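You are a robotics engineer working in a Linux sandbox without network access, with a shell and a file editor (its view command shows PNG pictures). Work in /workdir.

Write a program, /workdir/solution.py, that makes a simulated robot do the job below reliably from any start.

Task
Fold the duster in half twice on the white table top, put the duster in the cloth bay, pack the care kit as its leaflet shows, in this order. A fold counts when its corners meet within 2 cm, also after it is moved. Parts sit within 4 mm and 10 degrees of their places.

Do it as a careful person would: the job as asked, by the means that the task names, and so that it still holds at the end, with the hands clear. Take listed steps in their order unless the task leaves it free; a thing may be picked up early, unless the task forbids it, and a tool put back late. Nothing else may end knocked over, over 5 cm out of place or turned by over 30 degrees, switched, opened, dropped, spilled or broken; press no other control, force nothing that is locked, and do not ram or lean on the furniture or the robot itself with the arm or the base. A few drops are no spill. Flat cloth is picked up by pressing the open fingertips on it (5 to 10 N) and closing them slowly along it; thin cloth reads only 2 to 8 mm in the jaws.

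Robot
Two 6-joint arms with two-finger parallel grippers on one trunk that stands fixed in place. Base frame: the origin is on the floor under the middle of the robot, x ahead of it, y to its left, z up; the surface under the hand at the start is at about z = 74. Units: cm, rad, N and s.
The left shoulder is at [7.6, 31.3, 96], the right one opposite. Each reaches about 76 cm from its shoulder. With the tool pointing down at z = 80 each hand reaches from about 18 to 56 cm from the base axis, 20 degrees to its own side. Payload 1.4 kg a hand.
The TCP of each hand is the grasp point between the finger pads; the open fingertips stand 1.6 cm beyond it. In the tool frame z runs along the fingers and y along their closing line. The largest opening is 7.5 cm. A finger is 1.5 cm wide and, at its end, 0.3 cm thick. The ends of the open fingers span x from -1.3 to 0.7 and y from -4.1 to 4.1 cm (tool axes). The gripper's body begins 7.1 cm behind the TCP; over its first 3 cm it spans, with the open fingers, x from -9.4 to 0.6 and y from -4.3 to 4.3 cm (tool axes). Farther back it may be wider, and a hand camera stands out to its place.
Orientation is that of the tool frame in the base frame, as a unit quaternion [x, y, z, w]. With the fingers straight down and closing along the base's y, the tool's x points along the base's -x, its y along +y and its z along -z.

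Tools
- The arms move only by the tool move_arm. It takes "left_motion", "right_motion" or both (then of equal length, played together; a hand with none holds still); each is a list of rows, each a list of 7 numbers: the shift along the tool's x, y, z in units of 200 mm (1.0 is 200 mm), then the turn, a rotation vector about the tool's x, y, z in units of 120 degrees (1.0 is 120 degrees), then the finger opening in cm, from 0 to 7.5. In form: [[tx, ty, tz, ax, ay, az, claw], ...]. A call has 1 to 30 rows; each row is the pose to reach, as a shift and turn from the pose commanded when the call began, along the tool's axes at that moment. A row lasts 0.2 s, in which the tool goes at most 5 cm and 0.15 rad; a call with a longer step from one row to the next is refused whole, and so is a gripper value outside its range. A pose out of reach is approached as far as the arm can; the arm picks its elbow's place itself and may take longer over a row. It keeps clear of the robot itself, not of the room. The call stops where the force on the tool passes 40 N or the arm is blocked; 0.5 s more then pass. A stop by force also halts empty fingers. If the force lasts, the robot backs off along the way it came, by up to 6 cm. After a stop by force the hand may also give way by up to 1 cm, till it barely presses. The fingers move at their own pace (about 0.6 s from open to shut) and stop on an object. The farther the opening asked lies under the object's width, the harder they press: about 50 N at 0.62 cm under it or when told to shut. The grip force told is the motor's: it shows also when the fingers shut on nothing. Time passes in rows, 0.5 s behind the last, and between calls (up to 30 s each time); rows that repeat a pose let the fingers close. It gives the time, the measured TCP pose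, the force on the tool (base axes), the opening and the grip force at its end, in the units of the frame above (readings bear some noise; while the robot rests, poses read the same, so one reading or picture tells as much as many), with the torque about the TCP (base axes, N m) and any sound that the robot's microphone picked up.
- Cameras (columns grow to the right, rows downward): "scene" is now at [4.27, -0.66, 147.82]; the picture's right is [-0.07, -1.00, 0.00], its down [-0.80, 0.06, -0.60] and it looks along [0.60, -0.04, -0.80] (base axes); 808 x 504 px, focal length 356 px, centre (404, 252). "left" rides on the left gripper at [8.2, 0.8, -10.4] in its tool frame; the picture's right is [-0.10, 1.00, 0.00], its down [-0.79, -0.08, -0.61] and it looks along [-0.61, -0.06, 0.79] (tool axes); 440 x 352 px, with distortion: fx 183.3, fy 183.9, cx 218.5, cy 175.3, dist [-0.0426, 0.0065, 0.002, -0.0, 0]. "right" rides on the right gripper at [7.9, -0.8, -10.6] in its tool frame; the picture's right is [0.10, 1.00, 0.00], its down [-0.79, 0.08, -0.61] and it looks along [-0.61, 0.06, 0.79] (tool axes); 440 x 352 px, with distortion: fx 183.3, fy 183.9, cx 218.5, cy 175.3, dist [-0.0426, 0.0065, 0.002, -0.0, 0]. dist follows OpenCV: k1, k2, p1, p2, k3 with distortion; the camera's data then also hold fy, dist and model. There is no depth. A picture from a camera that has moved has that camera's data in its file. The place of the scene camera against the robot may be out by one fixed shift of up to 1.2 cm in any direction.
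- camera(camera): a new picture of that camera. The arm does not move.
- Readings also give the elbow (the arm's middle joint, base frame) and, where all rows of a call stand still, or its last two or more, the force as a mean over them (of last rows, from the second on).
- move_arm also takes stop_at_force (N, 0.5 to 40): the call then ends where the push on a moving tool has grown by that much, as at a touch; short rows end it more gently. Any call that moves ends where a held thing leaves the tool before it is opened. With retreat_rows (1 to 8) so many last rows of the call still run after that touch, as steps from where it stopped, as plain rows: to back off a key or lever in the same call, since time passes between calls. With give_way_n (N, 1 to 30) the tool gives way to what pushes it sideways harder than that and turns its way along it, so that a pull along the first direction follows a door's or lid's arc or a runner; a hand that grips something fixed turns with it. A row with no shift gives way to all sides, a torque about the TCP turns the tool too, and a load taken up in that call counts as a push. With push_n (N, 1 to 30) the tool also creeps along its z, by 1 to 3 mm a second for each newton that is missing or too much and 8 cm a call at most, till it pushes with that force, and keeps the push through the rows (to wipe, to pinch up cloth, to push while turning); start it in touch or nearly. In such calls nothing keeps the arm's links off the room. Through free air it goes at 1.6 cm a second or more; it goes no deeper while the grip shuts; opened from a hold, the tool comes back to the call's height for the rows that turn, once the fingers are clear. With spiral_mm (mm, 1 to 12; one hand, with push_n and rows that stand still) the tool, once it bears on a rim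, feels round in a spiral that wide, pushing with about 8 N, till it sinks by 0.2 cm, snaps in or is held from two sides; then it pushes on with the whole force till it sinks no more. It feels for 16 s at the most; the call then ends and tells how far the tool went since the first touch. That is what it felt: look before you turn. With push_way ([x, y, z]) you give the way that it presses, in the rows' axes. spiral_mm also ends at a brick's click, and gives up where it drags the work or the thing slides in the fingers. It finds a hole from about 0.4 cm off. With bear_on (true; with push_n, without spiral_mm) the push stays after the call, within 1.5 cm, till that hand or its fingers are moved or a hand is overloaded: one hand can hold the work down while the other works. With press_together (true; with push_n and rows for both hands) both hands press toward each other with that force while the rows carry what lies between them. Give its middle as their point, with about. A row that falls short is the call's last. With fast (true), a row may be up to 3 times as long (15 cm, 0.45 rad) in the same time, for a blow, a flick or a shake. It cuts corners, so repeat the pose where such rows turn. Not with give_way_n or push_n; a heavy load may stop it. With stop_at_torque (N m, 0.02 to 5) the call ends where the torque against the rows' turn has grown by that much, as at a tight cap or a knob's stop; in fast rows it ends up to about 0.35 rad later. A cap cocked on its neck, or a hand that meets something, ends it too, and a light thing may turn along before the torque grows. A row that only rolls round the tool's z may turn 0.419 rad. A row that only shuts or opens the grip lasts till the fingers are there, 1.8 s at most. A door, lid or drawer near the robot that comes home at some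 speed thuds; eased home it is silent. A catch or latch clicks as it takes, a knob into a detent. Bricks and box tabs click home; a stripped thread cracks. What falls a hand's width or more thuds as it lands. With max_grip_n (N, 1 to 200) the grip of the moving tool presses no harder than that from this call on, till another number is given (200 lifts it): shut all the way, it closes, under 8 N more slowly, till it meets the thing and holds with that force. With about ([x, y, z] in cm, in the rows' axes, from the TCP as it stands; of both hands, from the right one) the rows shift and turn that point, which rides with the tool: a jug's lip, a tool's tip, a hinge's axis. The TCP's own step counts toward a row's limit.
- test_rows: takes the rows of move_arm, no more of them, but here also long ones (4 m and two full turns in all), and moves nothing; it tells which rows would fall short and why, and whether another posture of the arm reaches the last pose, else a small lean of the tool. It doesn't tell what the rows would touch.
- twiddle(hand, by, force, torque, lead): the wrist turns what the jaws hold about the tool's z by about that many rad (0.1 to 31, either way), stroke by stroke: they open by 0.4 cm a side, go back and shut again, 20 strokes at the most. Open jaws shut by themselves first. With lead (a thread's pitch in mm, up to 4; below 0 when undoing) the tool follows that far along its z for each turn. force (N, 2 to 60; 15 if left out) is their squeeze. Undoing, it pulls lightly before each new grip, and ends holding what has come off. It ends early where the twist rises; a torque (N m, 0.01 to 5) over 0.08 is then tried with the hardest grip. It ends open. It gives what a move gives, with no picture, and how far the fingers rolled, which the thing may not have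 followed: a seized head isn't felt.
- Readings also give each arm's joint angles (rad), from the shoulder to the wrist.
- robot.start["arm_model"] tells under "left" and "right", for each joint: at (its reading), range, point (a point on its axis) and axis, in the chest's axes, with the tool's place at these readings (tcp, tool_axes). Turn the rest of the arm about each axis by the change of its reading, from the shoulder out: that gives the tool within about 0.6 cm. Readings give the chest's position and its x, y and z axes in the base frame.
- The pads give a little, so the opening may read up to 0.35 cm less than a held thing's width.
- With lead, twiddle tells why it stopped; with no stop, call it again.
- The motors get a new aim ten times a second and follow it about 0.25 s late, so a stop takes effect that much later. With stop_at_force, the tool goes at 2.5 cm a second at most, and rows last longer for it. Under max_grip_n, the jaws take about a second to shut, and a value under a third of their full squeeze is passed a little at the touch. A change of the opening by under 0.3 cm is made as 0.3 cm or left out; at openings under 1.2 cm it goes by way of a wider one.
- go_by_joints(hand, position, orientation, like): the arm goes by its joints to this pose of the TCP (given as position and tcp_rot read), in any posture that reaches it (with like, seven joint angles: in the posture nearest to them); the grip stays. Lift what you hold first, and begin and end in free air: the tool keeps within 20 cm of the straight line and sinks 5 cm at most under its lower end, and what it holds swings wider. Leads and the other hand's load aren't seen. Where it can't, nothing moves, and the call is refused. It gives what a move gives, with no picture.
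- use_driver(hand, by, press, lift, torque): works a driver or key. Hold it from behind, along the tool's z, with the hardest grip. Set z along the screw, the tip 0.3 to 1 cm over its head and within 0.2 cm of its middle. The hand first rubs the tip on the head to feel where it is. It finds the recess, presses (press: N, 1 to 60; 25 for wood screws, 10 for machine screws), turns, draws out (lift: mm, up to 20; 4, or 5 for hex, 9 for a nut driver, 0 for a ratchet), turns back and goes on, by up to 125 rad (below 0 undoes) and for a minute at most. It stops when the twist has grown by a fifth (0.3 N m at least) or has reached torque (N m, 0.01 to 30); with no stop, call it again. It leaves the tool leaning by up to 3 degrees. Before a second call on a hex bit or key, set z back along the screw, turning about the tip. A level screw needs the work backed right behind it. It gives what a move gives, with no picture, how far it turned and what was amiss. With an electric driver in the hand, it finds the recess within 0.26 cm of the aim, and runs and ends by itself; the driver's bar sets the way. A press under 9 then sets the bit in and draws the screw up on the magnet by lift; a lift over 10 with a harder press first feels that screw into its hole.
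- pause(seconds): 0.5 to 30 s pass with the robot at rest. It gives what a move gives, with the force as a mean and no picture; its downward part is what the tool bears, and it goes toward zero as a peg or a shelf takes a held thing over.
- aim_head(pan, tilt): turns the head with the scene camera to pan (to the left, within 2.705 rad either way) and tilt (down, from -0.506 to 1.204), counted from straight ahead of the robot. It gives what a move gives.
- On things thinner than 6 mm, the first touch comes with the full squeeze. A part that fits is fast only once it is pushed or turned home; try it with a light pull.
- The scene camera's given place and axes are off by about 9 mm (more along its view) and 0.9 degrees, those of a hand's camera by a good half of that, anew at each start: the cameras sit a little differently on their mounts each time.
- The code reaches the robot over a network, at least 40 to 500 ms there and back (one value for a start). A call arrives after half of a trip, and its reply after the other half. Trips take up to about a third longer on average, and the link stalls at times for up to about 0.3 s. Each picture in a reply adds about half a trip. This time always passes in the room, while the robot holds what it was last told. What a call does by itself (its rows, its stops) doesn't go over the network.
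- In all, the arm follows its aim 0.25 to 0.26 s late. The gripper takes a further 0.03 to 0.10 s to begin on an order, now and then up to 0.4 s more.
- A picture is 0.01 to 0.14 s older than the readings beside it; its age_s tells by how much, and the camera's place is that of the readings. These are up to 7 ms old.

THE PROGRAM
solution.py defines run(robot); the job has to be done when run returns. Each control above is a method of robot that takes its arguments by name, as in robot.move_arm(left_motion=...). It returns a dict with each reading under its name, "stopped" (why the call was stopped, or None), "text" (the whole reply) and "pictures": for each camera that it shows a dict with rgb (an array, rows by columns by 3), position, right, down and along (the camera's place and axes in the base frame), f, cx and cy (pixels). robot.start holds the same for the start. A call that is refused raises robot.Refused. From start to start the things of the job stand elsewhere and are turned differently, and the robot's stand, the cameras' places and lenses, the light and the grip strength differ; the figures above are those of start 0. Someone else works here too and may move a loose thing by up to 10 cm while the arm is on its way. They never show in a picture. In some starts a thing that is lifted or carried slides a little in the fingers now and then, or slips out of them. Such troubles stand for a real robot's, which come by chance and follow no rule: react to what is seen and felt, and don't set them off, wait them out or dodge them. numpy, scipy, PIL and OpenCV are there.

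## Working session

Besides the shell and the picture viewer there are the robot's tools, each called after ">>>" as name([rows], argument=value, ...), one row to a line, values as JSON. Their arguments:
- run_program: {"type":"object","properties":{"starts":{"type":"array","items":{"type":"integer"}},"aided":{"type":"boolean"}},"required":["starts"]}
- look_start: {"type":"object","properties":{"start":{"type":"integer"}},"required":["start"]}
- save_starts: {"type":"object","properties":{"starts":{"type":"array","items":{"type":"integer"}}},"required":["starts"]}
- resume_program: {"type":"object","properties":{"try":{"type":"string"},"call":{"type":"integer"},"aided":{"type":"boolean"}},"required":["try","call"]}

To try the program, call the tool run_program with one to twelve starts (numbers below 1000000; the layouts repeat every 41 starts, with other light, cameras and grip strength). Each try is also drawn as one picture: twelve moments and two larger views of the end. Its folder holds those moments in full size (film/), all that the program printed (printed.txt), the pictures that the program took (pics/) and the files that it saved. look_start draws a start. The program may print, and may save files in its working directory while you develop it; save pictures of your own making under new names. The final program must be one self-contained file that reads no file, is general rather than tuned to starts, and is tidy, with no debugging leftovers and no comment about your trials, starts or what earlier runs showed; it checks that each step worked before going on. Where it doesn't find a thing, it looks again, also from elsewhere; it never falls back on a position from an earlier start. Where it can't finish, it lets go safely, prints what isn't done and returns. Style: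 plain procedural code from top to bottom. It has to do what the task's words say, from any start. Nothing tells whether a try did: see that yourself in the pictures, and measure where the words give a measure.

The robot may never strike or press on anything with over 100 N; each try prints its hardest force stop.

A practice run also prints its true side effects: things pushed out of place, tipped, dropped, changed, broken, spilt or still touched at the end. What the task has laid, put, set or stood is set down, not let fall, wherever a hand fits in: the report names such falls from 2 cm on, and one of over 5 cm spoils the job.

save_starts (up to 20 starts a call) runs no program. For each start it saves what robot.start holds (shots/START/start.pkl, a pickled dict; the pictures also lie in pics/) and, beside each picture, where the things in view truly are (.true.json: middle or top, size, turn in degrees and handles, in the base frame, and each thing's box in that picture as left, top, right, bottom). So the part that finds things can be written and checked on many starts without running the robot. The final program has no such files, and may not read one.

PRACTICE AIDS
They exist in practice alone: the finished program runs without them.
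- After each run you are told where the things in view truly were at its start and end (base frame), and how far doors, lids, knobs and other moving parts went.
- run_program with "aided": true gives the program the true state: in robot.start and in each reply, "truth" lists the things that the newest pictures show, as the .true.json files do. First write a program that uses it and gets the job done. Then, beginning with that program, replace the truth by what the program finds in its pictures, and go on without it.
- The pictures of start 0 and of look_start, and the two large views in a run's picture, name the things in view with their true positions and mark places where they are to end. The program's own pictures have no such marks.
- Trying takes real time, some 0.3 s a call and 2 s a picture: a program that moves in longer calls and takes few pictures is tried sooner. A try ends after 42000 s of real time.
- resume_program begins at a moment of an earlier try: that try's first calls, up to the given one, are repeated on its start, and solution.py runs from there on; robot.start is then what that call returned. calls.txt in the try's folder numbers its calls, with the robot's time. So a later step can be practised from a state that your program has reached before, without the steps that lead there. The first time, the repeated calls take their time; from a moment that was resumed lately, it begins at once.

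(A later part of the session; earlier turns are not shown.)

>>> run_program(starts=[70,48,66,59,58,60,68,50,63,69,53,61], aided=true)

```text
start 70: the program ran to its end; ended at 1424 s after 1102 calls; force stops 0; side effects: none; picture: runs/205_start70/film.png
truly, at the start (base frame, cm): duster middle [44.6, 5.1, 76.0], its own corners [[39.4, 4.4, 74.1], [42.4, -6.0, 74.1], [38.4, 2.6, 78.0], [48.4, 17.6, 74.1]], 21% lying open; cloth bay top [44.5, -29.5, 74.4], turned -90.0 degrees; worktop oil bottle middle [39.5, 31.3, 79.6], turned 155.0 degrees; green beeswax tin middle [51.8, 22.6, 76.3], turned 132.0 degrees; touch up pot middle [43.8, 52.3, 76.9], turned 64.0 degrees; cork block middle [52.3, 42.6, 77.7], turned -66.0 degrees; brown filler stick middle [21.3, 33.2, 77.0], turned -162.0 degrees; white filler stick middle [36.5, 38.0, 77.0], turned 56.0 degrees; black filler stick middle [27.0, 10.7, 77.0], turned -75.0 degrees; yellow filler stick middle [53.6, 52.4, 77.0], turned 89.0 degrees; care kit caddy middle [38.1, -29.5, 75.7], turned -90.0 degrees
truly, at the end (base frame, cm): duster middle [45.6, -30.3, 74.9], its own corners [[37.5, -25.7, 74.5], [38.4, -24.5, 75.0], [38.6, -23.7, 74.5], [37.1, -26.0, 75.6]], 26% lying open; white table top top [51.0, 3.0, 74.0], turned -90.0 degrees; cloth bay top [45.5, -29.5, 74.4], turned -90.0 degrees; worktop oil bottle middle [30.6, -22.6, 80.0], turned 114.0 degrees; green beeswax tin middle [30.4, -29.4, 76.7], turned 47.0 degrees; touch up pot middle [30.4, -36.1, 77.3], turned -81.0 degrees; cork block middle [24.3, -29.4, 78.1], turned 90.0 degrees; brown filler stick middle [24.3, -34.8, 77.4], turned -91.0 degrees; white filler stick middle [24.4, -20.3, 77.4], turned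 90.0 degrees; black filler stick middle [24.3, -38.5, 77.4], turned 180.0 degrees; yellow filler stick middle [24.4, -24.0, 77.4], turned 90.0 degrees; care kit caddy middle [39.2, -29.5, 75.7], turned -90.0 degrees; folded shorts middle [36.0, 83.8, 76.4], turned -89.0 degrees; folded shorts middle [35.4, 82.9, 74.8], turned -91.0 degrees

start 48: the program ran to its end; ended at 3473 s after 2541 calls; force stops 0; side effects: none; picture: runs/205_start48/film.png
truly, at the start (base frame, cm): duster middle [38.2, -7.2, 76.0], its own corners [[35.4, -12.6, 74.1], [43.7, -16.1, 74.1], [33.9, -11.5, 77.5], [33.6, 4.1, 74.1]], 21% lying open; white table top top [46.0, -7.0, 74.0], turned -90.0 degrees; cloth bay top [39.5, -39.5, 74.4], turned -90.0 degrees; worktop oil bottle middle [22.2, 23.3, 79.6], turned 63.0 degrees; green beeswax tin middle [23.9, 35.4, 76.3], turned 66.0 degrees; touch up pot middle [40.4, 30.3, 76.9], turned -177.0 degrees; cork block middle [49.1, 24.3, 77.7], turned 154.0 degrees; brown filler stick middle [41.5, 24.4, 77.0], turned 149.0 degrees; white filler stick middle [53.2, 8.3, 77.0], turned -5.0 degrees; black filler stick middle [36.1, 15.5, 77.0], turned 90.0 degrees; yellow filler stick middle [22.9, 12.4, 77.0], turned -117.0 degrees; care kit caddy middle [33.1, -39.5, 75.7], turned -90.0 degrees; care kit leaflet middle [66.0, -35.8, 87.3], turned -98.0 degrees
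truly, at the end (base frame, cm): duster middle [42.1, -1.9, 74.1], its own corners [[56.5, -16.6, 75.2], [30.4, -14.7, 74.1], [27.6, 13.0, 74.5], [56.9, 11.9, 74.1]], 99% lying open; white table top top [46.0, -7.0, 74.0], turned -90.0 degrees; cloth bay top [43.6, -40.3, 74.4], turned -88.0 degrees; worktop oil bottle middle [28.4, -34.1, 80.0], turned -47.0 degrees; green beeswax tin middle [28.7, -40.9, 76.7], turned -66.0 degrees; touch up pot middle [28.9, -47.5, 77.3], turned 37.0 degrees; cork block middle [50.8, 35.0, 77.7], turned -174.0 degrees; brown filler stick middle [22.6, -46.5, 77.4], turned 4.0 degrees; white filler stick middle [22.0, -32.0, 77.4], turned 2.0 degrees; black filler stick middle [22.7, -50.2, 77.4], turned -88.0 degrees; yellow filler stick middle [22.1, -35.7, 77.4], turned 92.0 degrees; care kit caddy middle [37.2, -40.5, 75.7], turned -88.0 degrees; folded shorts middle [31.0, 73.8, 76.4], turned -89.0 degrees; folded shorts middle [30.4, 72.9, 74.8], turned -91.0 degrees

start 66: the program ran to its end; ended at 3445 s after 2271 calls; force stops 0; side effects: none; picture: runs/205_start66/film.png
truly, at the start (base frame, cm): duster middle [35.2, -14.2, 76.1], its own corners [[30.4, -15.0, 74.1], [36.5, -25.5, 74.1], [29.6, -18.3, 77.8], [36.3, -0.8, 74.1]], 21% lying open; white table top top [46.0, -12.0, 74.0], turned -90.0 degrees; cloth bay top [39.5, -44.5, 74.4], turned -90.0 degrees; worktop oil bottle middle [52.8, 19.7, 79.6], turned -173.0 degrees; green beeswax tin middle [26.4, 39.3, 76.3], turned -120.0 degrees; touch up pot middle [45.2, 0.2, 76.9], turned -157.0 degrees; cork block middle [45.6, 37.6, 77.7], turned 16.0 degrees; brown filler stick middle [45.3, 8.6, 77.0], turned -23.0 degrees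; white filler stick middle [27.2, 16.6, 77.0], turned 10.0 degrees; black filler stick middle [37.8, 13.7, 77.0], turned 49.0 degrees; yellow filler stick middle [30.9, 7.6, 77.0], turned -148.0 degrees; care kit caddy middle [33.1, -44.5, 75.7], turned -90.0 degrees; care kit leaflet middle [63.9, -34.5, 87.3], turned -96.0 degrees; folded shorts middle [31.0, 68.8, 76.4], turned -89.0 degrees; folded shorts middle [30.4, 67.9, 74.8], turned -91.0 degrees
truly, at the end (base frame, cm): duster middle [42.2, -2.6, 74.2], its own corners [[26.0, 10.3, 74.3], [34.4, -14.0, 74.4], [52.2, -15.6, 74.2], [48.9, 12.3, 74.4]], 84% lying open; white table top top [46.0, -12.0, 74.0], turned -90.0 degrees; cloth bay top [42.6, -45.4, 74.4], turned -90.0 degrees; worktop oil bottle middle [27.6, -38.5, 80.0], turned 93.0 degrees; green beeswax tin middle [27.7, -45.4, 76.7], turned 138.0 degrees; touch up pot middle [56.7, 40.4, 76.9], turned -110.0 degrees; cork block middle [45.6, 37.6, 77.7], turned 16.0 degrees; brown filler stick middle [21.3, -50.8, 77.4], turned -179.0 degrees; white filler stick middle [21.3, -36.2, 77.4], turned 180.0 degrees; black filler stick middle [21.4, -54.5, 77.4], turned -90.0 degrees; yellow filler stick middle [21.4, -39.9, 77.4], turned 90.0 degrees; care kit caddy middle [36.3, -45.4, 75.7], turned -90.0 degrees; folded shorts middle [31.0, 68.8, 76.4], turned -89.0 degrees; folded shorts middle [30.4, 67.9, 74.8], turned -91.0 degrees

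start 59: the program ran to its end; ended at 1119 s after 773 calls; force stops 0; side effects: none; picture: runs/205_start59/film.png
truly, at the start (base frame, cm): duster middle [52.9, -1.7, 75.9], its own corners [[47.8, -1.3, 74.1], [49.8, -13.3, 74.1], [47.7, -2.7, 77.8], [57.2, 10.9, 74.1]], 24% lying open; white table top top [66.0, -2.0, 74.0], turned -90.0 degrees; cloth bay top [59.5, -34.5, 74.4], turned -90.0 degrees; worktop oil bottle middle [62.3, 35.2, 79.6], turned -18.0 degrees; green beeswax tin middle [54.7, 47.6, 76.3], turned 117.0 degrees; touch up pot middle [51.6, 31.0, 76.9], turned 11.0 degrees; cork block middle [47.0, 11.4, 77.7], turned 31.0 degrees; brown filler stick middle [35.4, 23.2, 77.0], turned 173.0 degrees; white filler stick middle [41.9, 48.9, 77.0], turned 143.0 degrees; black filler stick middle [41.9, 19.4, 77.0], turned -96.0 degrees; yellow filler stick middle [56.0, 25.9, 77.0], turned 152.0 degrees; care kit caddy middle [53.1, -34.5, 75.7], turned -90.0 degrees
truly, at the end (base frame, cm): duster middle [59.6, -34.8, 74.8], its own corners [[52.5, -28.0, 74.6], [52.9, -27.7, 74.5], [52.2, -28.6, 74.5], [52.1, -29.0, 75.3]], 25% lying open; white table top top [66.0, -2.0, 74.0], turned -90.0 degrees; cloth bay top [59.5, -34.5, 74.4], turned -90.0 degrees; worktop oil bottle middle [44.6, -27.8, 80.0], turned -152.0 degrees; green beeswax tin middle [44.5, -34.4, 76.7], turned 15.0 degrees; touch up pot middle [44.5, -41.2, 77.3], turned -82.0 degrees; cork block middle [38.2, -34.4, 78.1], turned -90.0 degrees; brown filler stick middle [38.3, -39.9, 77.4], turned 0.0 degrees; white filler stick middle [38.3, -25.4, 77.4], turned 90.0 degrees; black filler stick middle [38.2, -43.7, 77.4], turned -90.0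 degrees; yellow filler stick middle [38.3, -29.1, 77.4], turned 180.0 degrees; care kit caddy middle [53.1, -34.5, 75.7], turned -90.0 degrees

start 58: the program ran to its end; ended at 3375 s after 2078 calls; force stops 0; side effects: none; picture: runs/205_start58/film.png
truly, at the start (base frame, cm): duster middle [43.4, 9.2, 76.2], its own corners [[39.3, 7.1, 74.1], [45.1, -2.2, 74.1], [39.2, 3.6, 77.7], [44.3, 22.1, 74.4]], 21% lying open; white table top top [61.0, 3.0, 74.0], turned -90.0 degrees; cloth bay top [54.5, -29.5, 74.4], turned -90.0 degrees; worktop oil bottle middle [69.7, 15.0, 79.6], turned 161.0 degrees; green beeswax tin middle [58.2, 37.2, 76.3], turned -173.0 degrees; touch up pot middle [43.2, 54.0, 76.9], turned -123.0 degrees; cork block middle [35.6, 25.1, 77.7], turned -32.0 degrees; brown filler stick middle [56.8, 15.1, 77.0], turned -97.0 degrees; white filler stick middle [49.6, 35.0, 77.0], turned 3.0 degrees; black filler stick middle [35.5, 35.6, 77.0], turned -104.0 degrees; yellow filler stick middle [45.0, 34.7, 77.0], turned 88.0 degrees; care kit caddy middle [48.1, -29.5, 75.7], turned -90.0 degrees
truly, at the end (base frame, cm): duster middle [45.1, 5.1, 74.1], its own corners [[59.8, -9.3, 74.7], [33.9, -7.6, 74.1], [30.4, 19.9, 74.1], [57.1, 17.6, 75.5]], 98% lying open; white table top top [61.0, 3.0, 74.0], turned -90.0 degrees; cloth bay top [54.5, -29.5, 74.4], turned -90.0 degrees; worktop oil bottle middle [39.6, -22.8, 80.0], turned 117.0 degrees; green beeswax tin middle [58.2, 37.2, 76.3], turned -173.0 degrees; touch up pot middle [39.6, -36.2, 77.3], turned 121.0 degrees; cork block middle [48.9, 44.1, 77.7], turned 18.0 degrees; brown filler stick middle [33.3, -35.0, 77.4], turned 180.0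 degrees; white filler stick middle [33.3, -20.3, 77.4], turned -90.0 degrees; black filler stick middle [33.2, -38.7, 77.4], turned 179.0 degrees; yellow filler stick middle [33.3, -24.1, 77.4], turned 0.0 degrees; care kit caddy middle [48.2, -29.5, 75.7], turned -90.0 degrees

start 60: the program ran to its end; ended at 2887 s after 1617 calls; force stops 0; side effects: none; picture: runs/205_start60/film.png
truly, at the start (base frame, cm): duster middle [38.8, -13.2, 76.4], its own corners [[33.3, -15.1, 74.1], [42.2, -20.6, 74.1], [32.4, -17.3, 76.2], [33.2, -2.7, 74.1]], 21% lying open; white table top top [51.0, -12.0, 74.0], turned -90.0 degrees; cloth bay top [44.5, -44.5, 74.4], turned -90.0 degrees; worktop oil bottle middle [29.2, 7.9, 79.6], turned 62.0 degrees; green beeswax tin middle [35.1, 36.2, 76.3], turned -107.0 degrees; touch up pot middle [64.1, 17.1, 76.9], turned 35.0 degrees; cork block middle [43.6, 33.5, 77.7], turned 102.0 degrees; brown filler stick middle [60.0, 7.6, 77.0], turned -118.0 degrees; white filler stick middle [46.5, 17.9, 77.0], turned 102.0 degrees; black filler stick middle [39.0, 10.3, 77.0], turned -2.0 degrees; yellow filler stick middle [20.8, 27.5, 77.0], turned -172.0 degrees; care kit caddy middle [38.1, -44.5, 75.7], turned -90.0 degrees; folded shorts middle [36.0, 68.8, 76.4], turned -89.0 degrees; folded shorts middle [35.4, 67.9, 74.8], turned -91.0 degrees; care kit leaflet middle [69.7, -39.2, 87.3], turned -93.0 degrees
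truly, at the end (base frame, cm): duster middle [45.8, -43.1, 74.9], its own corners [[39.8, -36.2, 74.6], [41.1, -36.8, 74.7], [38.4, -35.9, 74.8], [39.5, -36.2, 74.5]], 25% lying open; white table top top [51.0, -12.0, 74.0], turned -90.0 degrees; cloth bay top [44.5, -44.5, 74.4], turned -90.0 degrees; worktop oil bottle middle [29.6, -37.6, 80.0], turned -43.0 degrees; green beeswax tin middle [29.7, -44.4, 76.7], turned 113.0 degrees; touch up pot middle [29.6, -51.2, 77.3], turned -95.0 degrees; cork block middle [23.3, -44.6, 78.1], turned -90.0 degrees; brown filler stick middle [23.3, -50.0, 77.4], turned 90.0 degrees; white filler stick middle [23.3, -35.3, 77.4], turned -90.0 degrees; black filler stick middle [23.2, -53.6, 77.4], turned 180.0 degrees; yellow filler stick middle [23.3, -39.0, 77.4], turned -90.0 degrees; care kit caddy middle [38.2, -44.5, 75.7], turned -90.0 degrees; folded shorts middle [36.0, 68.8, 76.4], turned -89.0 degrees; folded shorts middle [35.4, 67.9, 74.8], turned -91.0 degrees

start 68: the program ran to its end; ended at 3313 s after 1998 calls; force stops 0; side effects: none; picture: runs/205_start68/film.png
truly, at the start (base frame, cm): duster middle [54.5, 1.3, 76.3], its own corners [[49.1, 1.2, 74.2], [53.0, -9.9, 74.2], [48.7, -0.9, 78.9], [57.4, 14.3, 74.1]], 21% lying open; cloth bay top [54.5, -34.5, 74.4], turned -90.0 degrees; worktop oil bottle middle [33.4, 36.7, 79.6], turned 6.0 degrees; green beeswax tin middle [75.8, 16.6, 76.3], turned 53.0 degrees; touch up pot middle [41.9, 45.9, 76.9], turned 140.0 degrees; cork block middle [46.6, 16.9, 77.7], turned 144.0 degrees; brown filler stick middle [50.7, 47.1, 77.0], turned -57.0 degrees; white filler stick middle [60.2, 21.7, 77.0], turned -4.0 degrees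; black filler stick middle [54.6, 24.5, 77.0], turned -82.0 degrees; yellow filler stick middle [71.2, 33.4, 77.0], turned -77.0 degrees; care kit caddy middle [48.1, -34.5, 75.7], turned -90.0 degrees
truly, at the end (base frame, cm): duster middle [45.6, 0.8, 74.3], its own corners [[58.9, 13.2, 76.7], [33.0, 13.3, 74.1], [31.2, -13.5, 74.8], [60.2, -12.3, 74.1]], 94% lying open; white table top top [61.0, -2.0, 74.0], turned -90.0 degrees; cloth bay top [54.5, -34.5, 74.4], turned -90.0 degrees; worktop oil bottle middle [39.6, -27.5, 80.0], turned -99.0 degrees; green beeswax tin middle [75.8, 16.6, 76.3], turned 53.0 degrees; touch up pot middle [39.6, -41.4, 77.3], turned 24.0 degrees; cork block middle [44.4, 34.4, 77.7], turned -174.0 degrees; brown filler stick middle [33.3, -39.9, 77.4], turned -179.0 degrees; white filler stick middle [33.3, -25.3, 77.4], turned -90.0 degrees; black filler stick middle [33.2, -43.6, 77.4], turned -180.0 degrees; yellow filler stick middle [33.3, -29.1, 77.4], turned 180.0 degrees; care kit caddy middle [48.2, -34.5, 75.7], turned -90.0 degrees; folded shorts middle [46.0, 78.8, 76.4], turned -89.0 degrees

start 50: the program ran to its end; ended at 3702 s after 2232 calls; force stops 0; side effects: none; picture: runs/205_start50/film.png
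truly, at the start (base frame, cm): duster middle [46.4, -18.3, 76.2], its own corners [[41.6, -18.1, 74.1], [44.7, -27.9, 74.1], [39.1, -16.8, 77.1], [54.7, -7.0, 74.1]], 21% lying open; white table top top [51.0, -17.0, 74.0], turned -90.0 degrees; cloth bay top [44.5, -49.5, 74.4], turned -90.0 degrees; worktop oil bottle middle [61.0, 15.2, 79.6], turned 125.0 degrees; green beeswax tin middle [61.8, 27.5, 76.3], turned -39.0 degrees; touch up pot middle [48.6, 19.8, 76.9], turned 40.0 degrees; cork block middle [43.2, 5.3, 77.7], turned 29.0 degrees; brown filler stick middle [38.8, 16.2, 77.0], turned -14.0 degrees; white filler stick middle [54.3, 7.5, 77.0], turned 112.0 degrees; black filler stick middle [33.5, 22.1, 77.0], turned -97.0 degrees; yellow filler stick middle [37.0, -0.3, 77.0], turned 32.0 degrees; folded shorts middle [36.0, 63.8, 76.4], turned -89.0 degrees; folded shorts middle [35.4, 62.9, 74.8], turned -91.0 degrees; care kit caddy middle [38.1, -49.5, 75.7], turned -90.0 degrees; level middle [56.5, 70.0, 75.8], turned -84.0 degrees
truly, at the end (base frame, cm): duster middle [41.1, -2.0, 74.1], its own corners [[56.0, -16.1, 74.6], [54.9, 12.4, 74.9], [25.9, 12.2, 74.1], [28.9, -14.8, 74.1]], 99% lying open; white table top top [51.0, -17.0, 74.0], turned -90.0 degrees; cloth bay top [44.5, -49.5, 74.4], turned -90.0 degrees; worktop oil bottle middle [34.4, 39.8, 79.6], turned 141.0 degrees; green beeswax tin middle [61.8, 27.5, 76.3], turned -39.0 degrees; touch up pot middle [29.6, -56.4, 77.3], turned -79.0 degrees; cork block middle [52.8, 34.0, 77.7], turned 96.0 degrees; brown filler stick middle [23.3, -54.9, 77.4], turned -90.0 degrees; white filler stick middle [23.2, -40.4, 77.4], turned -89.0 degrees; black filler stick middle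 [23.3, -58.6, 77.4], turned 90.0 degrees; yellow filler stick middle [23.2, -44.1, 77.4], turned 0.0 degrees; care kit caddy middle [38.2, -49.5, 75.7], turned -90.0 degrees; folded shorts middle [36.0, 63.8, 76.4], turned -89.0 degrees; folded shorts middle [35.4, 62.9, 74.8], turned -91.0 degrees

start 63: the program ran to its end; ended at 2630 s after 1533 calls; force stops 0; side effects: none; picture: runs/205_start63/film.png
truly, at the start (base frame, cm): duster middle [48.8, -9.8, 76.4], its own corners [[44.4, -7.8, 74.9], [46.9, -21.5, 75.1], [45.6, -10.7, 80.6], [50.1, 3.1, 76.5]], 22% lying open; white table top top [56.0, -7.0, 74.0], turned -90.0 degrees; cloth bay top [49.5, -39.5, 74.4], turned -90.0 degrees; worktop oil bottle middle [30.3, 25.2, 79.6], turned 85.0 degrees; green beeswax tin middle [41.5, 39.2, 76.3], turned 171.0 degrees; touch up pot middle [37.7, 5.1, 76.9], turned -25.0 degrees; cork block middle [55.1, 32.4, 77.7], turned 25.0 degrees; brown filler stick middle [34.9, 37.5, 77.0], turned -121.0 degrees; white filler stick middle [62.1, 17.8, 77.0], turned -123.0 degrees; black filler stick middle [48.6, 20.5, 77.0], turned -83.0 degrees; yellow filler stick middle [29.5, 10.2, 77.0], turned -44.0 degrees; care kit caddy middle [43.1, -39.5, 75.7], turned -90.0 degrees
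truly, at the end (base frame, cm): duster middle [50.2, -39.5, 74.9], its own corners [[44.3, -31.8, 75.1], [44.2, -32.1, 75.5], [43.8, -32.4, 74.6], [44.1, -32.1, 74.9]], 25% lying open; white table top top [56.0, -7.0, 74.0], turned -90.0 degrees; cloth bay top [49.5, -39.5, 74.4], turned -90.0 degrees; worktop oil bottle middle [34.4, -32.6, 80.0], turned -51.0 degrees; green beeswax tin middle [34.4, -39.4, 76.7], turned 35.0 degrees; touch up pot middle [34.6, -46.2, 77.3], turned -118.0 degrees; cork block middle [28.2, -39.4, 78.1], turned -90.0 degrees; brown filler stick middle [28.3, -44.9, 77.4], turned 0.0 degrees; white filler stick middle [28.3, -30.3, 77.4], turned -180.0 degrees; black filler stick middle [28.2, -48.6, 77.4], turned 0.0 degrees; yellow filler stick middle [28.3, -34.1, 77.4], turned 0.0 degrees; care kit caddy middle [43.2, -39.5, 75.7], turned -90.0 degrees; folded shorts middle [41.0, 73.8, 76.4], turned -89.0 degrees; folded shorts middle [40.4, 72.9, 74.8], turned -91.0 degrees

start 69: the program ran to its end; ended at 3631 s after 2276 calls; force stops 0; side effects: none; picture: runs/205_start69/film.png
truly, at the start (base frame, cm): duster middle [41.3, -3.2, 76.2], its own corners [[36.6, -6.9, 74.1], [45.4, -12.2, 74.6], [37.5, -7.1, 78.6], [33.8, 8.7, 74.1]], 23% lying open; white table top top [51.0, -2.0, 74.0], turned -90.0 degrees; cloth bay top [44.5, -34.5, 74.4], turned -90.0 degrees; worktop oil bottle middle [64.6, 29.5, 79.6], turned -175.0 degrees; green beeswax tin middle [41.8, 43.9, 76.3], turned 123.0 degrees; touch up pot middle [56.2, 27.2, 76.9], turned 14.0 degrees; cork block middle [24.5, 12.8, 77.7], turned 65.0 degrees; brown filler stick middle [41.3, 30.8, 77.0], turned 103.0 degrees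; white filler stick middle [29.4, 31.0, 77.0], turned 152.0 degrees; black filler stick middle [46.0, 28.1, 77.0], turned -94.0 degrees; yellow filler stick middle [38.2, 35.2, 77.0], turned 6.0 degrees; care kit caddy middle [38.1, -34.5, 75.7], turned -90.0 degrees; folded shorts middle [36.0, 78.8, 76.4], turned -89.0 degrees; folded shorts middle [35.4, 77.9, 74.8], turned -91.0 degrees
truly, at the end (base frame, cm): duster middle [42.3, -0.1, 74.3], its own corners [[27.1, -13.9, 74.1], [55.8, -14.2, 75.2], [55.3, 14.5, 74.7], [32.3, 11.7, 75.8]], 91% lying open; white table top top [51.0, -2.0, 74.0], turned -90.0 degrees; cloth bay top [45.5, -34.5, 74.4], turned -90.0 degrees; worktop oil bottle middle [29.6, 39.4, 79.6], turned -109.0 degrees; green beeswax tin middle [41.8, 43.9, 76.3], turned 123.0 degrees; touch up pot middle [30.4, -41.3, 77.3], turned -135.0 degrees; cork block middle [33.4, 51.2, 77.7], turned 127.0 degrees; brown filler stick middle [24.2, -39.9, 77.4], turned 0.0 degrees; white filler stick middle [24.4, -25.3, 77.4], turned 90.0 degrees; black filler stick middle [24.2, -43.6, 77.4], turned -180.0 degrees; yellow filler stick middle [24.3, -29.0, 77.4], turned -90.0 degrees; care kit caddy middle [39.2, -34.5, 75.7], turned -90.0 degrees; folded shorts middle [36.0, 78.8, 76.4], turned -89.0 degrees; folded shorts middle [35.4, 77.9, 74.8], turned -91.0 degrees

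start 53: the program ran to its end; ended at 3619 s after 2146 calls; force stops 0; side effects: none; picture: runs/205_start53/film.png
truly, at the start (base frame, cm): duster middle [42.4, -13.5, 76.0], its own corners [[37.6, -16.2, 74.3], [45.8, -22.8, 74.1], [36.9, -16.3, 74.4], [36.5, -2.3, 74.1]], 23% lying open; white table top top [51.0, -17.0, 74.0], turned -90.0 degrees; cloth bay top [44.5, -49.5, 74.4], turned -90.0 degrees; worktop oil bottle middle [61.1, 29.4, 79.6], turned -97.0 degrees; green beeswax tin middle [41.2, 16.0, 76.3], turned 34.0 degrees; touch up pot middle [28.5, 17.6, 76.9], turned 148.0 degrees; cork block middle [29.4, -2.3, 77.7], turned 172.0 degrees; brown filler stick middle [60.0, 19.8, 77.0], turned -166.0 degrees; white filler stick middle [21.5, 10.1, 77.0], turned -27.0 degrees; black filler stick middle [53.8, 19.3, 77.0], turned -145.0 degrees; yellow filler stick middle [27.7, 22.5, 77.0], turned 180.0 degrees; folded shorts middle [36.0, 63.8, 76.4], turned -89.0 degrees; folded shorts middle [35.4, 62.9, 74.8], turned -91.0 degrees; care kit caddy middle [38.1, -49.5, 75.7], turned -90.0 degrees
truly, at the end (base frame, cm): duster middle [40.1, -1.1, 74.2], its own corners [[53.6, -16.7, 74.4], [25.3, -14.2, 75.1], [27.8, 13.9, 76.0], [55.5, 12.0, 74.7]], 98% lying open; white table top top [51.0, -17.0, 74.0], turned -90.0 degrees; cloth bay top [44.5, -49.5, 74.4], turned -90.0 degrees; worktop oil bottle middle [29.4, -42.6, 80.0], turned 128.0 degrees; green beeswax tin middle [29.4, -49.4, 76.7], turned -79.0 degrees; touch up pot middle [29.4, -56.2, 77.3], turned 41.0 degrees; cork block middle [23.2, -49.5, 78.1], turned 90.0 degrees; brown filler stick middle [23.3, -54.9, 77.4], turned 0.0 degrees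; white filler stick middle [23.2, -40.4, 77.4], turned 0.0 degrees; black filler stick middle [23.2, -58.6, 77.4], turned 90.0 degrees; yellow filler stick middle [23.2, -44.0, 77.4], turned 90.0 degrees; care kit caddy middle [38.2, -49.5, 75.7], turned -90.0 degrees; folded shorts middle [36.0, 63.8, 76.4], turned -89.0 degrees; folded shorts middle [35.4, 62.9, 74.8], turned -91.0 degrees

start 61: the program ran to its end; ended at 2398 s after 1495 calls; force stops 0; side effects: none; picture: runs/205_start61/film.png
truly, at the start (base frame, cm): duster middle [54.4, 8.0, 75.7], its own corners [[49.6, 7.6, 74.1], [52.5, -3.3, 74.1], [48.2, 6.9, 77.4], [60.6, 20.1, 74.1]], 21% lying open; white table top top [61.0, 3.0, 74.0], turned -90.0 degrees; cloth bay top [54.5, -29.5, 74.4], turned -90.0 degrees; worktop oil bottle middle [39.0, 12.4, 79.6], turned -104.0 degrees; green beeswax tin middle [64.7, 41.0, 76.3], turned 85.0 degrees; touch up pot middle [39.3, 54.3, 76.9], turned -44.0 degrees; cork block middle [63.7, 49.3, 77.7], turned -102.0 degrees; brown filler stick middle [52.6, 30.5, 77.0], turned 113.0 degrees; white filler stick middle [40.4, 30.2, 77.0], turned 128.0 degrees; black filler stick middle [50.9, 41.7, 77.0], turned 24.0 degrees; yellow filler stick middle [57.5, 37.1, 77.0], turned -99.0 degrees; care kit caddy middle [48.1, -29.5, 75.7], turned -90.0 degrees
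truly, at the end (base frame, cm): duster middle [58.1, -29.4, 74.7], its own corners [[53.2, -21.0, 74.5], [52.9, -21.7, 74.9], [52.4, -22.0, 74.9], [52.8, -21.1, 74.5]], 27% lying open; white table top top [61.0, 3.0, 74.0], turned -90.0 degrees; cloth bay top [57.1, -30.1, 74.4], turned -92.0 degrees; worktop oil bottle middle [42.2, -22.6, 80.0], turned -113.0 degrees; green beeswax tin middle [42.0, -29.4, 76.7], turned -54.0 degrees; touch up pot middle [41.7, -36.2, 77.3], turned -173.0 degrees; cork block middle [35.8, -29.2, 78.1], turned 88.0 degrees; brown filler stick middle [35.6, -34.6, 77.4], turned -92.0 degrees; white filler stick middle [36.2, -20.1, 77.4], turned 88.0 degrees; black filler stick middle [35.4, -38.3, 77.4], turned -92.0 degrees; yellow filler stick middle [36.1, -23.7, 77.4], turned -92.0 degrees; care kit caddy middle [50.7, -29.9, 75.7], turned -92.0 degrees
```

```bash
cd /workdir/dev; python3 s2.py '205*' | sed 's/ [0-9]*=/ /g'
```

```text
48: 21 T 56 U 63 E 75 E f FOLDED@473 (0.2 0.5 0.8) (0.3 -0.3 0.5) True 51 51 TURNED(0.6 1.2) REL 4.2 26 PACKET(4.1) rej(1.2 2.3 4.1) 26 T 37 U 37 U arm! lost:take_up 36 U 79 E arm! lost:take_up 79 E 76 E f 87 E f FOLDED@1109 (2.7 -0.7 0.0) (1.0 -0.4 1.0) False 53 rej(1.5 2.8 29.1) unf 71 E 75 E f 74 E 72 E f 73 E 71 U 54 U 77 E 65 U 82 E 97 E 89 E f 99 E f 97 E f 85 E f 89 E 88 E 98 E 99 E 98 E 98 E 98 E 98 E 96 E 100 E 98 E f 100 E 98 E f 100 E 97 E f 99 force!
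50: 21 T 63 U 75 E 98 E f FOLDED@539 (0.2 0.2 0.4) (-0.3 -0.6 0.5) True 52 52 TURNED(0.5 0.7) REL 2.2 27 PACKET(2.2) 27 PACKET(2.2) 26 BAY(2.2)@729 rej(0.3 1.1 2.2) 26 T 43 U 62 E 97 E f FOLDED@1008 (-0.2 -1.8 0.4) (-0.8 0.1 0.4) False 51 rej(0.9 1.9 29.1) unf 88 E f 98 E 100 E f FOLDED@1310 (0.5 -1.0 0.3) (-0.3 0.0 0.2) True 53 52 TURNED(0.4 0.7) REL 1.8 26 PACKET(1.8) 26 PACKET(1.8) 26 BAY(2.5)@1504 rej(0.6 0.8 2.5) 26 T 32 U 44 U 60 U 74 E 96 E 98 E 98 E 97 E 98 E 98 E 88 E 98 E 88 E 85 E 98 E 99 E 100 E 99 E f 99 E 88 E 99
53: 23 T 36 N 83 E f FOLDED@509 (2.6 -1.8 0.0) (0.3 -0.8 0.3) False 51 rej(0.9 3.2 29.7) unf 81 E 99 E f FOLDED@730 (1.8 -1.0 0.0) (0.6 -0.9 0.5) True 52 51 TURNED(1.2 1.6) REL 1.9 27 PACKET(1.9) 27 PACKET(2.0) 26 BAY(1.7)@921 rej(0.4 0.7 1.7) 26 T 45 U 74 E 96 E f FOLDED@1228 (0.4 -0.3 0.5) (0.6 -0.6 0.6) True 49 51 TURNED(0.5 1.1) REL 1.2 25 PACKET(1.2) 26 PACKET(1.3) 26 BAY(0.8)@1417 rej(0.3 0.4 0.8) 26 T 48 U 75 E 88 E 99 E 87 E f 99 E 88 E f FOLDED@1959 (0.7 -0.2 0.2) (-0.7 0.4 1.0) False 51 rej(0.8 1.3 29.3) unf 81 E f 86 E f FOLDED@2191 (0.2 0.6 0.2) (-0.8 0.3 0.8) False 51 rej(0.7 1.2 29.4) unf 39 U 49 N 41 T 43 T 56 Et arm! lost:take_up 56 Et arm! lost:take_up 56 Et arm! lost:take_up 56 N 47 U arm! lost:take_up 44 U 79 U 83 E 98 force!
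58: 21 T 31 N 35 U lost:turn_out 38 T 31 T 30 T 28 T 23 T 25 T 32 T 35 N 49 T 72 E 97 E 84 E 97 E 97 E 96 E 96 E 97 E 87 E 93 E 98 E 96 E 98 E 98 E 98 E 98 E 99 E 98 E 97 E 97 E 97 E 100 E 88 E 99 E 98 E 99 E 98 E 100 E 99 E 100 E 88 E 98
59: 24 T 46 T 42 U ?! 74 E 92 E f FOLDED@412 (0.6 -0.1 0.9) (0.0 0.4 0.6) True 51 50 TURNED(0.8 0.9) REL 1.3 26 PACKET(1.3) 27 PACKET(1.5) 25 BAY(1.7)@583
60: 21 T 43 U 43 N 40 T 30 T 51 U 72 U 72 E 98 E 82 E f 81 E 88 E f 100 E f 89 E f 100 E 91 E f FOLDED@1649 (0.2 -0.5 0.4) (-0.5 -0.7 0.4) True 51 51 TURNED(0.3 0.9) REL 2.1 25 PACKET(2.1) 25 PACKET(2.2) 25 BAY(2.8)@1886 force!
61: 21 T 42 U 57 U arm! lost:turn_out 38 N 53 U 76 E 86 E 87 E f FOLDED@598 (0.1 -0.7 0.0) (0.2 0.1 1.3) False 51 rej(0.7 1.3 29.5) unf 84 E f FOLDED@772 (-0.3 -0.8 1.7) (0.2 -0.1 0.1) True 52 51 TURNED(0.1 1.9) REL 14.5 27 PACKET(14.5) 28 PACKET(14.3) rej(0.4 0.9 14.3) 28 T 27 T 32 N 43 U 56 N 68 U 77 E 85 E f FOLDED@1354 (-0.2 -2.2 0.1) (0.0 -0.4 0.2) False 51 rej(0.4 2.2 29.1) unf 85 E f 88 E 100 E f 89 E f FOLDED@1724 (0.0 -0.7 0.2) (-0.1 -0.1 0.7) True 51 51 TURNED(0.5 0.6) REL 1.6 27 PACKET(1.6) 27 PACKET(1.7) 27 BAY(1.3)@1900
63: 22 T 52 U 74 E 97 E f FOLDED@497 (0.0 0.5 0.2) (0.1 0.0 0.4) True 52 51 TURNED(0.5 0.6) REL 1.0 27 PACKET(1.0) 27 PACKET(1.1) 26 BAY(0.8)@698 rej(0.2 0.4 0.8) 26 T 26 T 32 T 60 Et 85 E 88 E f 85 E 88 E f 85 U 67 E 96 E f FOLDED@1602 (0.4 0.0 0.7) (-0.3 0.2 0.3) True 50 50 TURNED(0.4 0.8) REL 1.4 26 PACKET(1.4) 27 PACKET(1.5) 25 BAY(1.0)@1807
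66: 21 T 38 N 34 U 32 T 21 T 28 T 35 U arm! 49 T 46 U 52 U 69 U 57 Et 80 E 99 E f 98 E 99 E f FOLDED@1340 (-5.8 -0.5 0.2) (-5.5 -0.8 1.2) False 46 rej(5.7 5.8 29.9) unf 86 N 69 U 62 E 85 E f FOLDED@1700 (-0.5 -2.1 1.2) (-0.2 -0.7 0.6) True 51 51 TURNED(0.9 2.4) REL 2.4 26 PACKET(2.4) rej(0.7 0.9 2.4) 26 T 37 N 63 E 81 E 84 E f 91 E f 85 E f 87 E 80 E 85 E 99 E f 85 E 94 E f 85 N 80 E 85 E 86 E f 84
68: 21 T 21 N 45 U arm! lost:take_up 43 U 32 T 52 U 52 N 43 U 59 U arm! lost:turn_out 37 N 24 T 36 T 40 U arm! lost:take_up 41 U 35 N 20 T 27 T 25 N 23 T 21 N 22 T 27 T 32 T 31 U 79 E 89 E 98 E f FOLDED@1727 (-3.2 -4.3 1.4) (-0.1 -0.7 0.7) False 51 rej(1.0 5.5 29.4) unf 82 E f 85 E 87 E 99 E 89 E f FOLDED@2117 (0.1 -0.4 0.0) (-0.4 0.8 1.2) False 52 rej(0.4 1.5 29.1) unf 38 N 34 U 32 T 24 T 45 U 80 E 72 N 55 U 56 Et 77 E 90 E 94
69: 23 T 43 U 66 E 96 E f 100 E f 100 E f FOLDED@617 (0.2 -0.2 1.2) (-0.1 0.0 0.8) True 52 51 TURNED(0.9 1.3) REL 6.6 24 PACKET(6.6) rej(0.4 1.4 6.6) 24 T 27 T 31 T 48 U 59 U 47 T 45 N 72 U 57 U 56 U 43 N 49 U arm! 38 N 23 T 28 N 30 T 28 N 27 T 42 N 32 T 34 U 45 T 50 Et 82 E 93 U 76 E 82 E 95 E f 95 E 80 E f 91
70: 21 T 38 U 56 N 47 U arm! 50 N 63 U 70 E 97 E f 87 E 88 E f 88 E f FOLDED@776 (1.1 0.1 0.5) (0.9 0.9 0.9) True 50 50 TURNED(1.1 1.7) REL 2.6 27 PACKET(2.6) 27 PACKET(2.5) 26 BAY(3.0)@947
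```

```bash
cd /workdir/runs; grep -h -E "INBAY|MEASURE 3|VERDICT 3|is_square" 205_start{70,60,53,63,50,59,61}/log.txt | cut -c1-200; cat ../dev/t36.py
```

```text
 885.2 is_square 14.956400871276855 15.29456901550293 0.9269225630225782
 910.5 is_square 15.408174514770508 15.444611549377441 0.9230423730322693
 947.9 INBAY True [-7.6  -9.63] [8.73 6.61]
 947.9 is_square 15.381448745727539 16.018352508544922 0.7939493625739481
 951.1 MEASURE 3 right 1.5 1.8
 951.1 VERDICT 3 True [1.6, 1.0, 3.0, 1.2, 2.3, 2.1]
1809.1 is_square 15.29845905303955 15.321060180664062 0.8599218906166967
1839.0 is_square 14.519281387329102 15.57883358001709 0.9140575576646836
1886.9 INBAY True [-5.95 -7.16] [9.3  8.24]
1886.9 is_square 15.224274635314941 15.300663948059082 0.8530008181491037
1890.1 MEASURE 3 right 0.3 0.2
1890.1 VERDICT 3 True [1.3, 2.8, 1.1, 0.4, 1.5, 1.7]
 855.0 is_square 15.305497169494629 15.689858436584473 0.906539101702456
 880.8 is_square 15.487180709838867 15.695236206054688 0.9157978055294188
 921.6 INBAY False [ -8.82 -12.82] [9.55 6.18]
1350.4 is_square 14.692296981811523 15.261287689208984 0.9006615290652823
1376.1 is_square 15.555593490600586 15.855354309082031 0.8851795314862285
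1417.1 INBAY False [ -8.82 -12.07] [9.18 5.43]
 627.2 is_square 14.839118957519531 15.528992652893066 0.9174600041040166
 654.2 is_square 15.015909194946289 15.536887168884277 0.9316866496355963
 698.7 INBAY True [ -8.65 -11.02] [9.63 6.11]
 698.7 is_square 15.469083786010742 15.887450218200684 0.8654511471084392
 702.0 MEASURE 3 right 1.9 0.7
 702.0 VERDICT 3 False [0.8, 0.2, 0.4, 0.8, 0.7, 0.5]
1734.1 is_square 14.651042938232422 15.29018497467041 0.9404720669369192
1764.4 is_square 15.081751823425293 15.514262199401855 0.927845053143185
1807.5 INBAY True [-6.26 -8.74] [9.96 7.23]
1807.5 is_square 15.382294654846191 16.208009719848633 0.8508431706810397
1811.0 MEASURE 3 right 0.8 0.7
1811.0 VERDICT 3 True [0.5, 1.0, 0.5, 0.5, 0.9, 0.6]
 659.9 is_square 15.071953773498535 15.493013381958008 0.9209489476617462
 690.4 is_square 15.382272720336914 15.429893493652344 0.9316785362354278
 729.8 INBAY False [ -8.21 -11.28] [9.02 6.07]
1435.7 is_square 14.749998092651367 15.125 0.9373244405244728
1463.0 is_square 14.96200942993164 15.593279838562012 0.9308468916582193
1504.9 INBAY True [-7.33 -9.05] [9.12 6.83]
1504.9 is_square 15.895153045654297 16.026704788208008 0.8927698251248415
1507.7 MEASURE 3 right 2.9 3.0
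1507.7 VERDICT 3 False [1.3, 0.6, 2.5, 0.8, 1.9, 2.0]
 521.1 is_square 14.946593284606934 15.621376037597656 0.9094149240407671
 546.1 is_square 14.912936210632324 15.23013687133789 0.9419160018997194
 583.7 INBAY True [-6.99 -8.4 ] [9.39 6.68]
 583.7 is_square 15.019272804260254 16.44064712524414 0.8794216452923523
 587.4 MEASURE 3 right 1.4 1.4
 587.4 VERDICT 3 True [0.5, 1.1, 0.9, 1.3, 0.7, 1.7]
 883.7 is_square 14.640205383300781 16.46550750732422 0.8935663775051537
 917.4 is_square 14.280365943908691 17.245718002319336 0.9115184523898002
1837.2 is_square 15.263771057128906 15.335859298706055 0.9316379750408265
1862.4 is_square 14.877216339111328 15.248016357421875 0.9441220268993146
1900.8 INBAY True [-6.53 -8.14] [10.19  8.81]
1900.8 is_square 14.994160652160645 15.67985725402832 0.8922193391636867
1904.6 MEASURE 3 right 1.2 1.4
1904.6 VERDICT 3 True [0.9, 0.6, 1.1, 0.4, 1.3, 0.7]
from t34 import *
exec(open('/workdir/dev/t35.py').read().split('rows=[]')[0])
rows=[];ims=[]
for f in sorted(sum((glob.glob('/workdir/runs/'+g) for g in sys.argv[1:]),[])):
    d=pickle.load(open(f,'rb')); S.update(d['S']); view=M.studied(d['view']); corner=d['S']['far'][view['name']]
    if not d['truth']: continue
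    z=M.CLOTH_Z+0.2+M.level_at(corner['tip']+5*corner['inward'])
    O=M.corner_in(view,dict(corner,legs=6.0),3.0,z); c=O or corner
    C=np.array(d['truth'][0])+M.at(d['gauge'],0); C=C[np.argsort(np.linalg.norm(C[:,:2]-c['tip'],axis=1))][:2 if 'chk1' in f else 4]
    name=f.split('runs/')[1][:-4].replace('start','')
    T=M.top_corner(view,c,z)
    try: OT=M.outer_tips(view,c,z)+[c['tip']]
    except ValueError: continue
    rows.append((dia(C),'%-24s true %.1f xy %.1f | T-O %.1f T-far %.1f dia %.1f fit %.2f'%(name,dia(C),dia(C[:,:2]),dia([T,c['tip']]),dia([T,corner['tip']]),dia([T]+OT),O['fit'] if O else 0)))
    im=crop(view,M.at(c['tip']+2*c['inward'],z),2.5,(310,260),[(M.at(q,z),(0,255,0)) for q in OT]+[(M.at(T,z),(0,0,255))]+[(q,(255,0,0)) for q in C]); cv2.putText(im,rows[-1][1][:42].replace('  ',''),(2,12),0,0.4,(255,255,255),1); ims.append((dia(C),im))
for r in sorted(rows): print(r[1])
sheet([i for _,i in sorted(ims,key=lambda a:a[0])],6)
```

```bash
cd /workdir/dev; python3 t36.py '205*/v*chk3*.pkl'; cp /tmp/m.png /tmp/m1.png; cat t34.py | head -40; cat sel.py; ls ../runs/205_start53 | head -150 | tr '\n' ' '
```

```text
205_63/v069_chk3right    true 0.8 xy 0.7 | T-O 0.9 T-far 0.7 dia 1.9 fit 0.70
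205_63/v180_chk3right    true 1.0 xy 0.8 | T-O 0.8 T-far 0.7 dia 0.8 fit 0.66
205_61/v229_chk3right    true 1.3 xy 1.3 | T-O 1.2 T-far 1.4 dia 1.2 fit 0.82
205_59/v068_chk3right    true 1.7 xy 1.5 | T-O 1.4 T-far 1.4 dia 1.4 fit 0.73
205_50/v178_chk3right    true 2.5 xy 1.8 | T-O 2.9 T-far 3.0 dia 2.9 fit 0.72
205_60/v152_chk3right    true 2.8 xy 2.8 | T-O 0.2 T-far 0.2 dia 0.3 fit 0.82
205_70/v105_chk3right    true 3.0 xy 2.7 | T-O 1.5 T-far 1.8 dia 1.5 fit 0.65
import sys,glob,pickle,cv2,math,json,re,numpy as np,importlib.util,os
os.chdir('/tmp')
spec=importlib.util.spec_from_file_location('sol2','/workdir/solution.py'); M=importlib.util.module_from_spec(spec); spec.loader.exec_module(M); S=M.S; M.print=lambda *a:None; M.keep=lambda *a,**k:None
np.set_printoptions(precision=1,suppress=True,linewidth=200)
def pic(run,t,name,g):
    L=[l.split() for l in open(run+'/calls.txt')]
    P=sorted((int(os.path.basename(f).split('_')[0]),f[:-4].split('_')[-1],f) for f in glob.glob(run+'/pics/*.png'))
    C=[float(l[1]) for l in L if l[3]=='camera']; n=min(len(C),len(P))
    f=[p[2] for p,tt in zip(P[-n:],C[-n:]) if tt<=t+0.06 and p[1]==name][-1]
    j=json.load(open(f[:-3]+'json')); j['rgb']=cv2.imread(f)[:,:,::-1].copy()
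    return M.studied(M.calibrated(dict(M.camera_of(j),name=name,gap=g)))
def cases():
    for f in sorted(glob.glob('/workdir/runs/*/v*chk2left.pkl')):
        run=os.path.dirname(f); k=sorted(glob.glob(run+'/v*chk2left.pkl')).index(f)
        L=open(run+'/log.txt').read().splitlines(); i=[i for i,l in enumerate(L) if 'CHK2LEFT' in l][k]
        td=[float(l.split()[0]) for l in L[:i] if 'SHOW down' in l]; tl=[float(l.split()[0]) for l in L[:i] if 'SHOW lay' in l]
        d=pickle.load(open(f,'rb'))
        if not td or not d['truth']: continue
        S.update(d['S']); C=np.array(d['truth'][0])[S['layers']]+M.at(d['gauge'],0); true=np.linalg.norm(C[:,None]-C,axis=2).max()
        yield dict(name=run.split('/')[-1].replace('start','')+'ab'[k%2],C=C,true=true,view=M.studied(d['view']),far=d['S']['far']['left'],down=pic(run,td[-1],'left',0.2),lay=pic(run,tl[-1],'left',0.2),txt=L[i].split('LEFT')[1])
def crop(view,spot,k=2.0,size=(230,190),pts=()):
    im=cv2.resize(view['rgb'][:,:,::-1],None,fx=k,fy=k,interpolation=cv2.INTER_CUBIC)
    for q,col in pts: cv2.circle(im,tuple(int(v) for v in (M.project(view,q)+.5)*k),2,col,-1)
    u=(M.project(view,spot)+.5)*k
    return cv2.getRectSubPix(im,size,(float(u[0]),float(u[1])))[::-1,::-1].copy()
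def sheet(ims,n):
    while len(ims)%n: ims.append(ims[0]*0)
    cv2.imwrite('/tmp/m.png',np.vstack([np.hstack(ims[i:i+n]) for i in range(0,len(ims),n)]))
if __name__=='__main__':
    ims=[]
    for c in cases():
        if c['true']>4.2: continue
        spot=M.at(c['C'][:,:2].mean(0)+1.5*c['far']['inward'],74.4)
        im=np.hstack([crop(c['down'],spot,1.7),crop(c['view'],spot,1.5,pts=[(q,(255,0,0)) for q in c['C']])])
        cv2.putText(im,c['name']+c['txt'],(2,12),0,0.38,(255,0,0),1); ims.append((c['true'],im))
    sheet([i for _,i in sorted(ims,key=lambda a:a[0])],4); print(len(ims))
"""sel.py regex size run_dir...: montage of the debug pictures whose names match; one row per run."""
import sys,glob,cv2,numpy as np,os,re
rx,H=re.compile(sys.argv[1]),int(sys.argv[2]); rows=[]
for a in sys.argv[3:]:
    d,*r=a.split(':'); lo,hi=map(int,r) if r else (0,999)
    for dd in sorted(glob.glob('/workdir/runs/'+d)):
        cur=[]
        for f in sorted(glob.glob(dd+'/s[0-9]*.png')):
            b=os.path.basename(f)
            if not (lo<=int(b[1:4])<=hi and rx.search(b)): continue
            im=cv2.imread(f)
            if im.shape[:2]==(352,440) and not os.environ.get('FULL'): im=im[70:330,80:360]
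            im=cv2.resize(im,(im.shape[1]*H//im.shape[0],H),interpolation=cv2.INTER_AREA)
            cv2.putText(im,('' if cur else dd.split('start')[-1]+': ')+b[1:-4].lstrip('0'),(2,12),0,0.42,(0,0,255),1)
            if cur and sum(c.shape[1] for c in cur)+im.shape[1]>int(os.environ.get('W',2000)): rows.append(np.hstack(cur)); cur=[]
            cur.append(im)
        if cur: rows.append(np.hstack(cur))
W=max(r.shape[1] for r in rows)
cv2.imwrite('/tmp/m.png',np.vstack([np.pad(r,((0,0),(0,W-r.shape[1]),(0,0))) for r in rows]))
calls.txt film film.png log.txt o018.pkl o021.pkl o023.pkl o043.pkl o049.pkl o056.pkl o076.pkl o077.pkl o094.pkl o095.pkl o099.pkl o100.pkl o103.pkl o107.pkl o115.pkl o135.pkl o136.pkl o153.pkl o154.pkl o158.pkl o159.pkl o162.pkl o165.pkl o173.pkl o181.pkl o187.pkl o197.pkl o205.pkl o225.pkl o232.pkl o242.pkl o262.pkl o269.pkl o274.pkl o276.pkl o279.pkl o282.pkl o286.pkl o290.pkl o294.pkl o296.pkl o301.pkl o304.pkl o307.pkl o315.pkl pics printed.txt s001_T.png s002_bottle_look.png s003_bottle_look.png s004_yellow_look.png s005_yellow_look.png s006_white_look.png s007_white_look.png s008_pot_look.png s009_pot_look.png s010_tin_look.png s011_tin_look.png s012_cork_look.png s013_cork_look.png s014_black_look.png s015_black_look.png s016_brown_look.png s017_brown_look.png s018_Tloop.png s019_Ttrail.png s020_Ttail.png s021_Tloop.png s022_Tends.png s023_Tloop.png s024_Tedge.png s025_left_corner.png s026_right_corner.png s027_left_corner.png s028_right_corner.png s029_left_corner.png s030_right_corner.png s031_down.png s032_down.png s033_laidleft.png s034_laidright.png s035_left_corner.png s036_right_corner.png s037_left_corner.png s039_chk1left.png s040_right_corner.png s042_chk1right.png s043_Tloop.png s044_left_corner.png s045_right_corner.png s046_left_corner.png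 s047_right_corner.png s048_left_corner.png s049_Tloop.png s050_Tedge.png s051_left_corner.png s052_right_corner.png s053_left_corner.png s054_right_corner.png s055_right_corner.png s056_Tloop.png s057_Tedge.png s058_left_corner.png s059_right_corner.png s060_left_corner.png s061_right_corner.png s062_left_corner.png s063_right_corner.png s064_down.png s065_down.png s066_laidleft.png s067_laidright.png s068_left_corner.png s069_right_corner.png s070_left_corner.png s072_chk1left.png s073_right_corner.png s075_chk1right.png s076_Tloop.png s077_Tloop.png s078_right_corner.png s079_Ttent.png s080_Lready.png s081_Lin.png s082_Lshut.png s083_Llay.png s084_left_corner.png s085_Llay.png s086_left_corner.png s087_Llay.png s088_left_corner.png s089_Ldown.png s090_Lreleased.png s091_left_corner.png s093_chk2left.png s094_Tloop.png s095_Tloop.png s096_right_corner.png s097_right_got.png s098_right_tow.png s099_Tloop.png s100_Tloop.png s101_Ttrail.png s102_Ttail.png s103_Tloop.png s104_Tturn.png 
```

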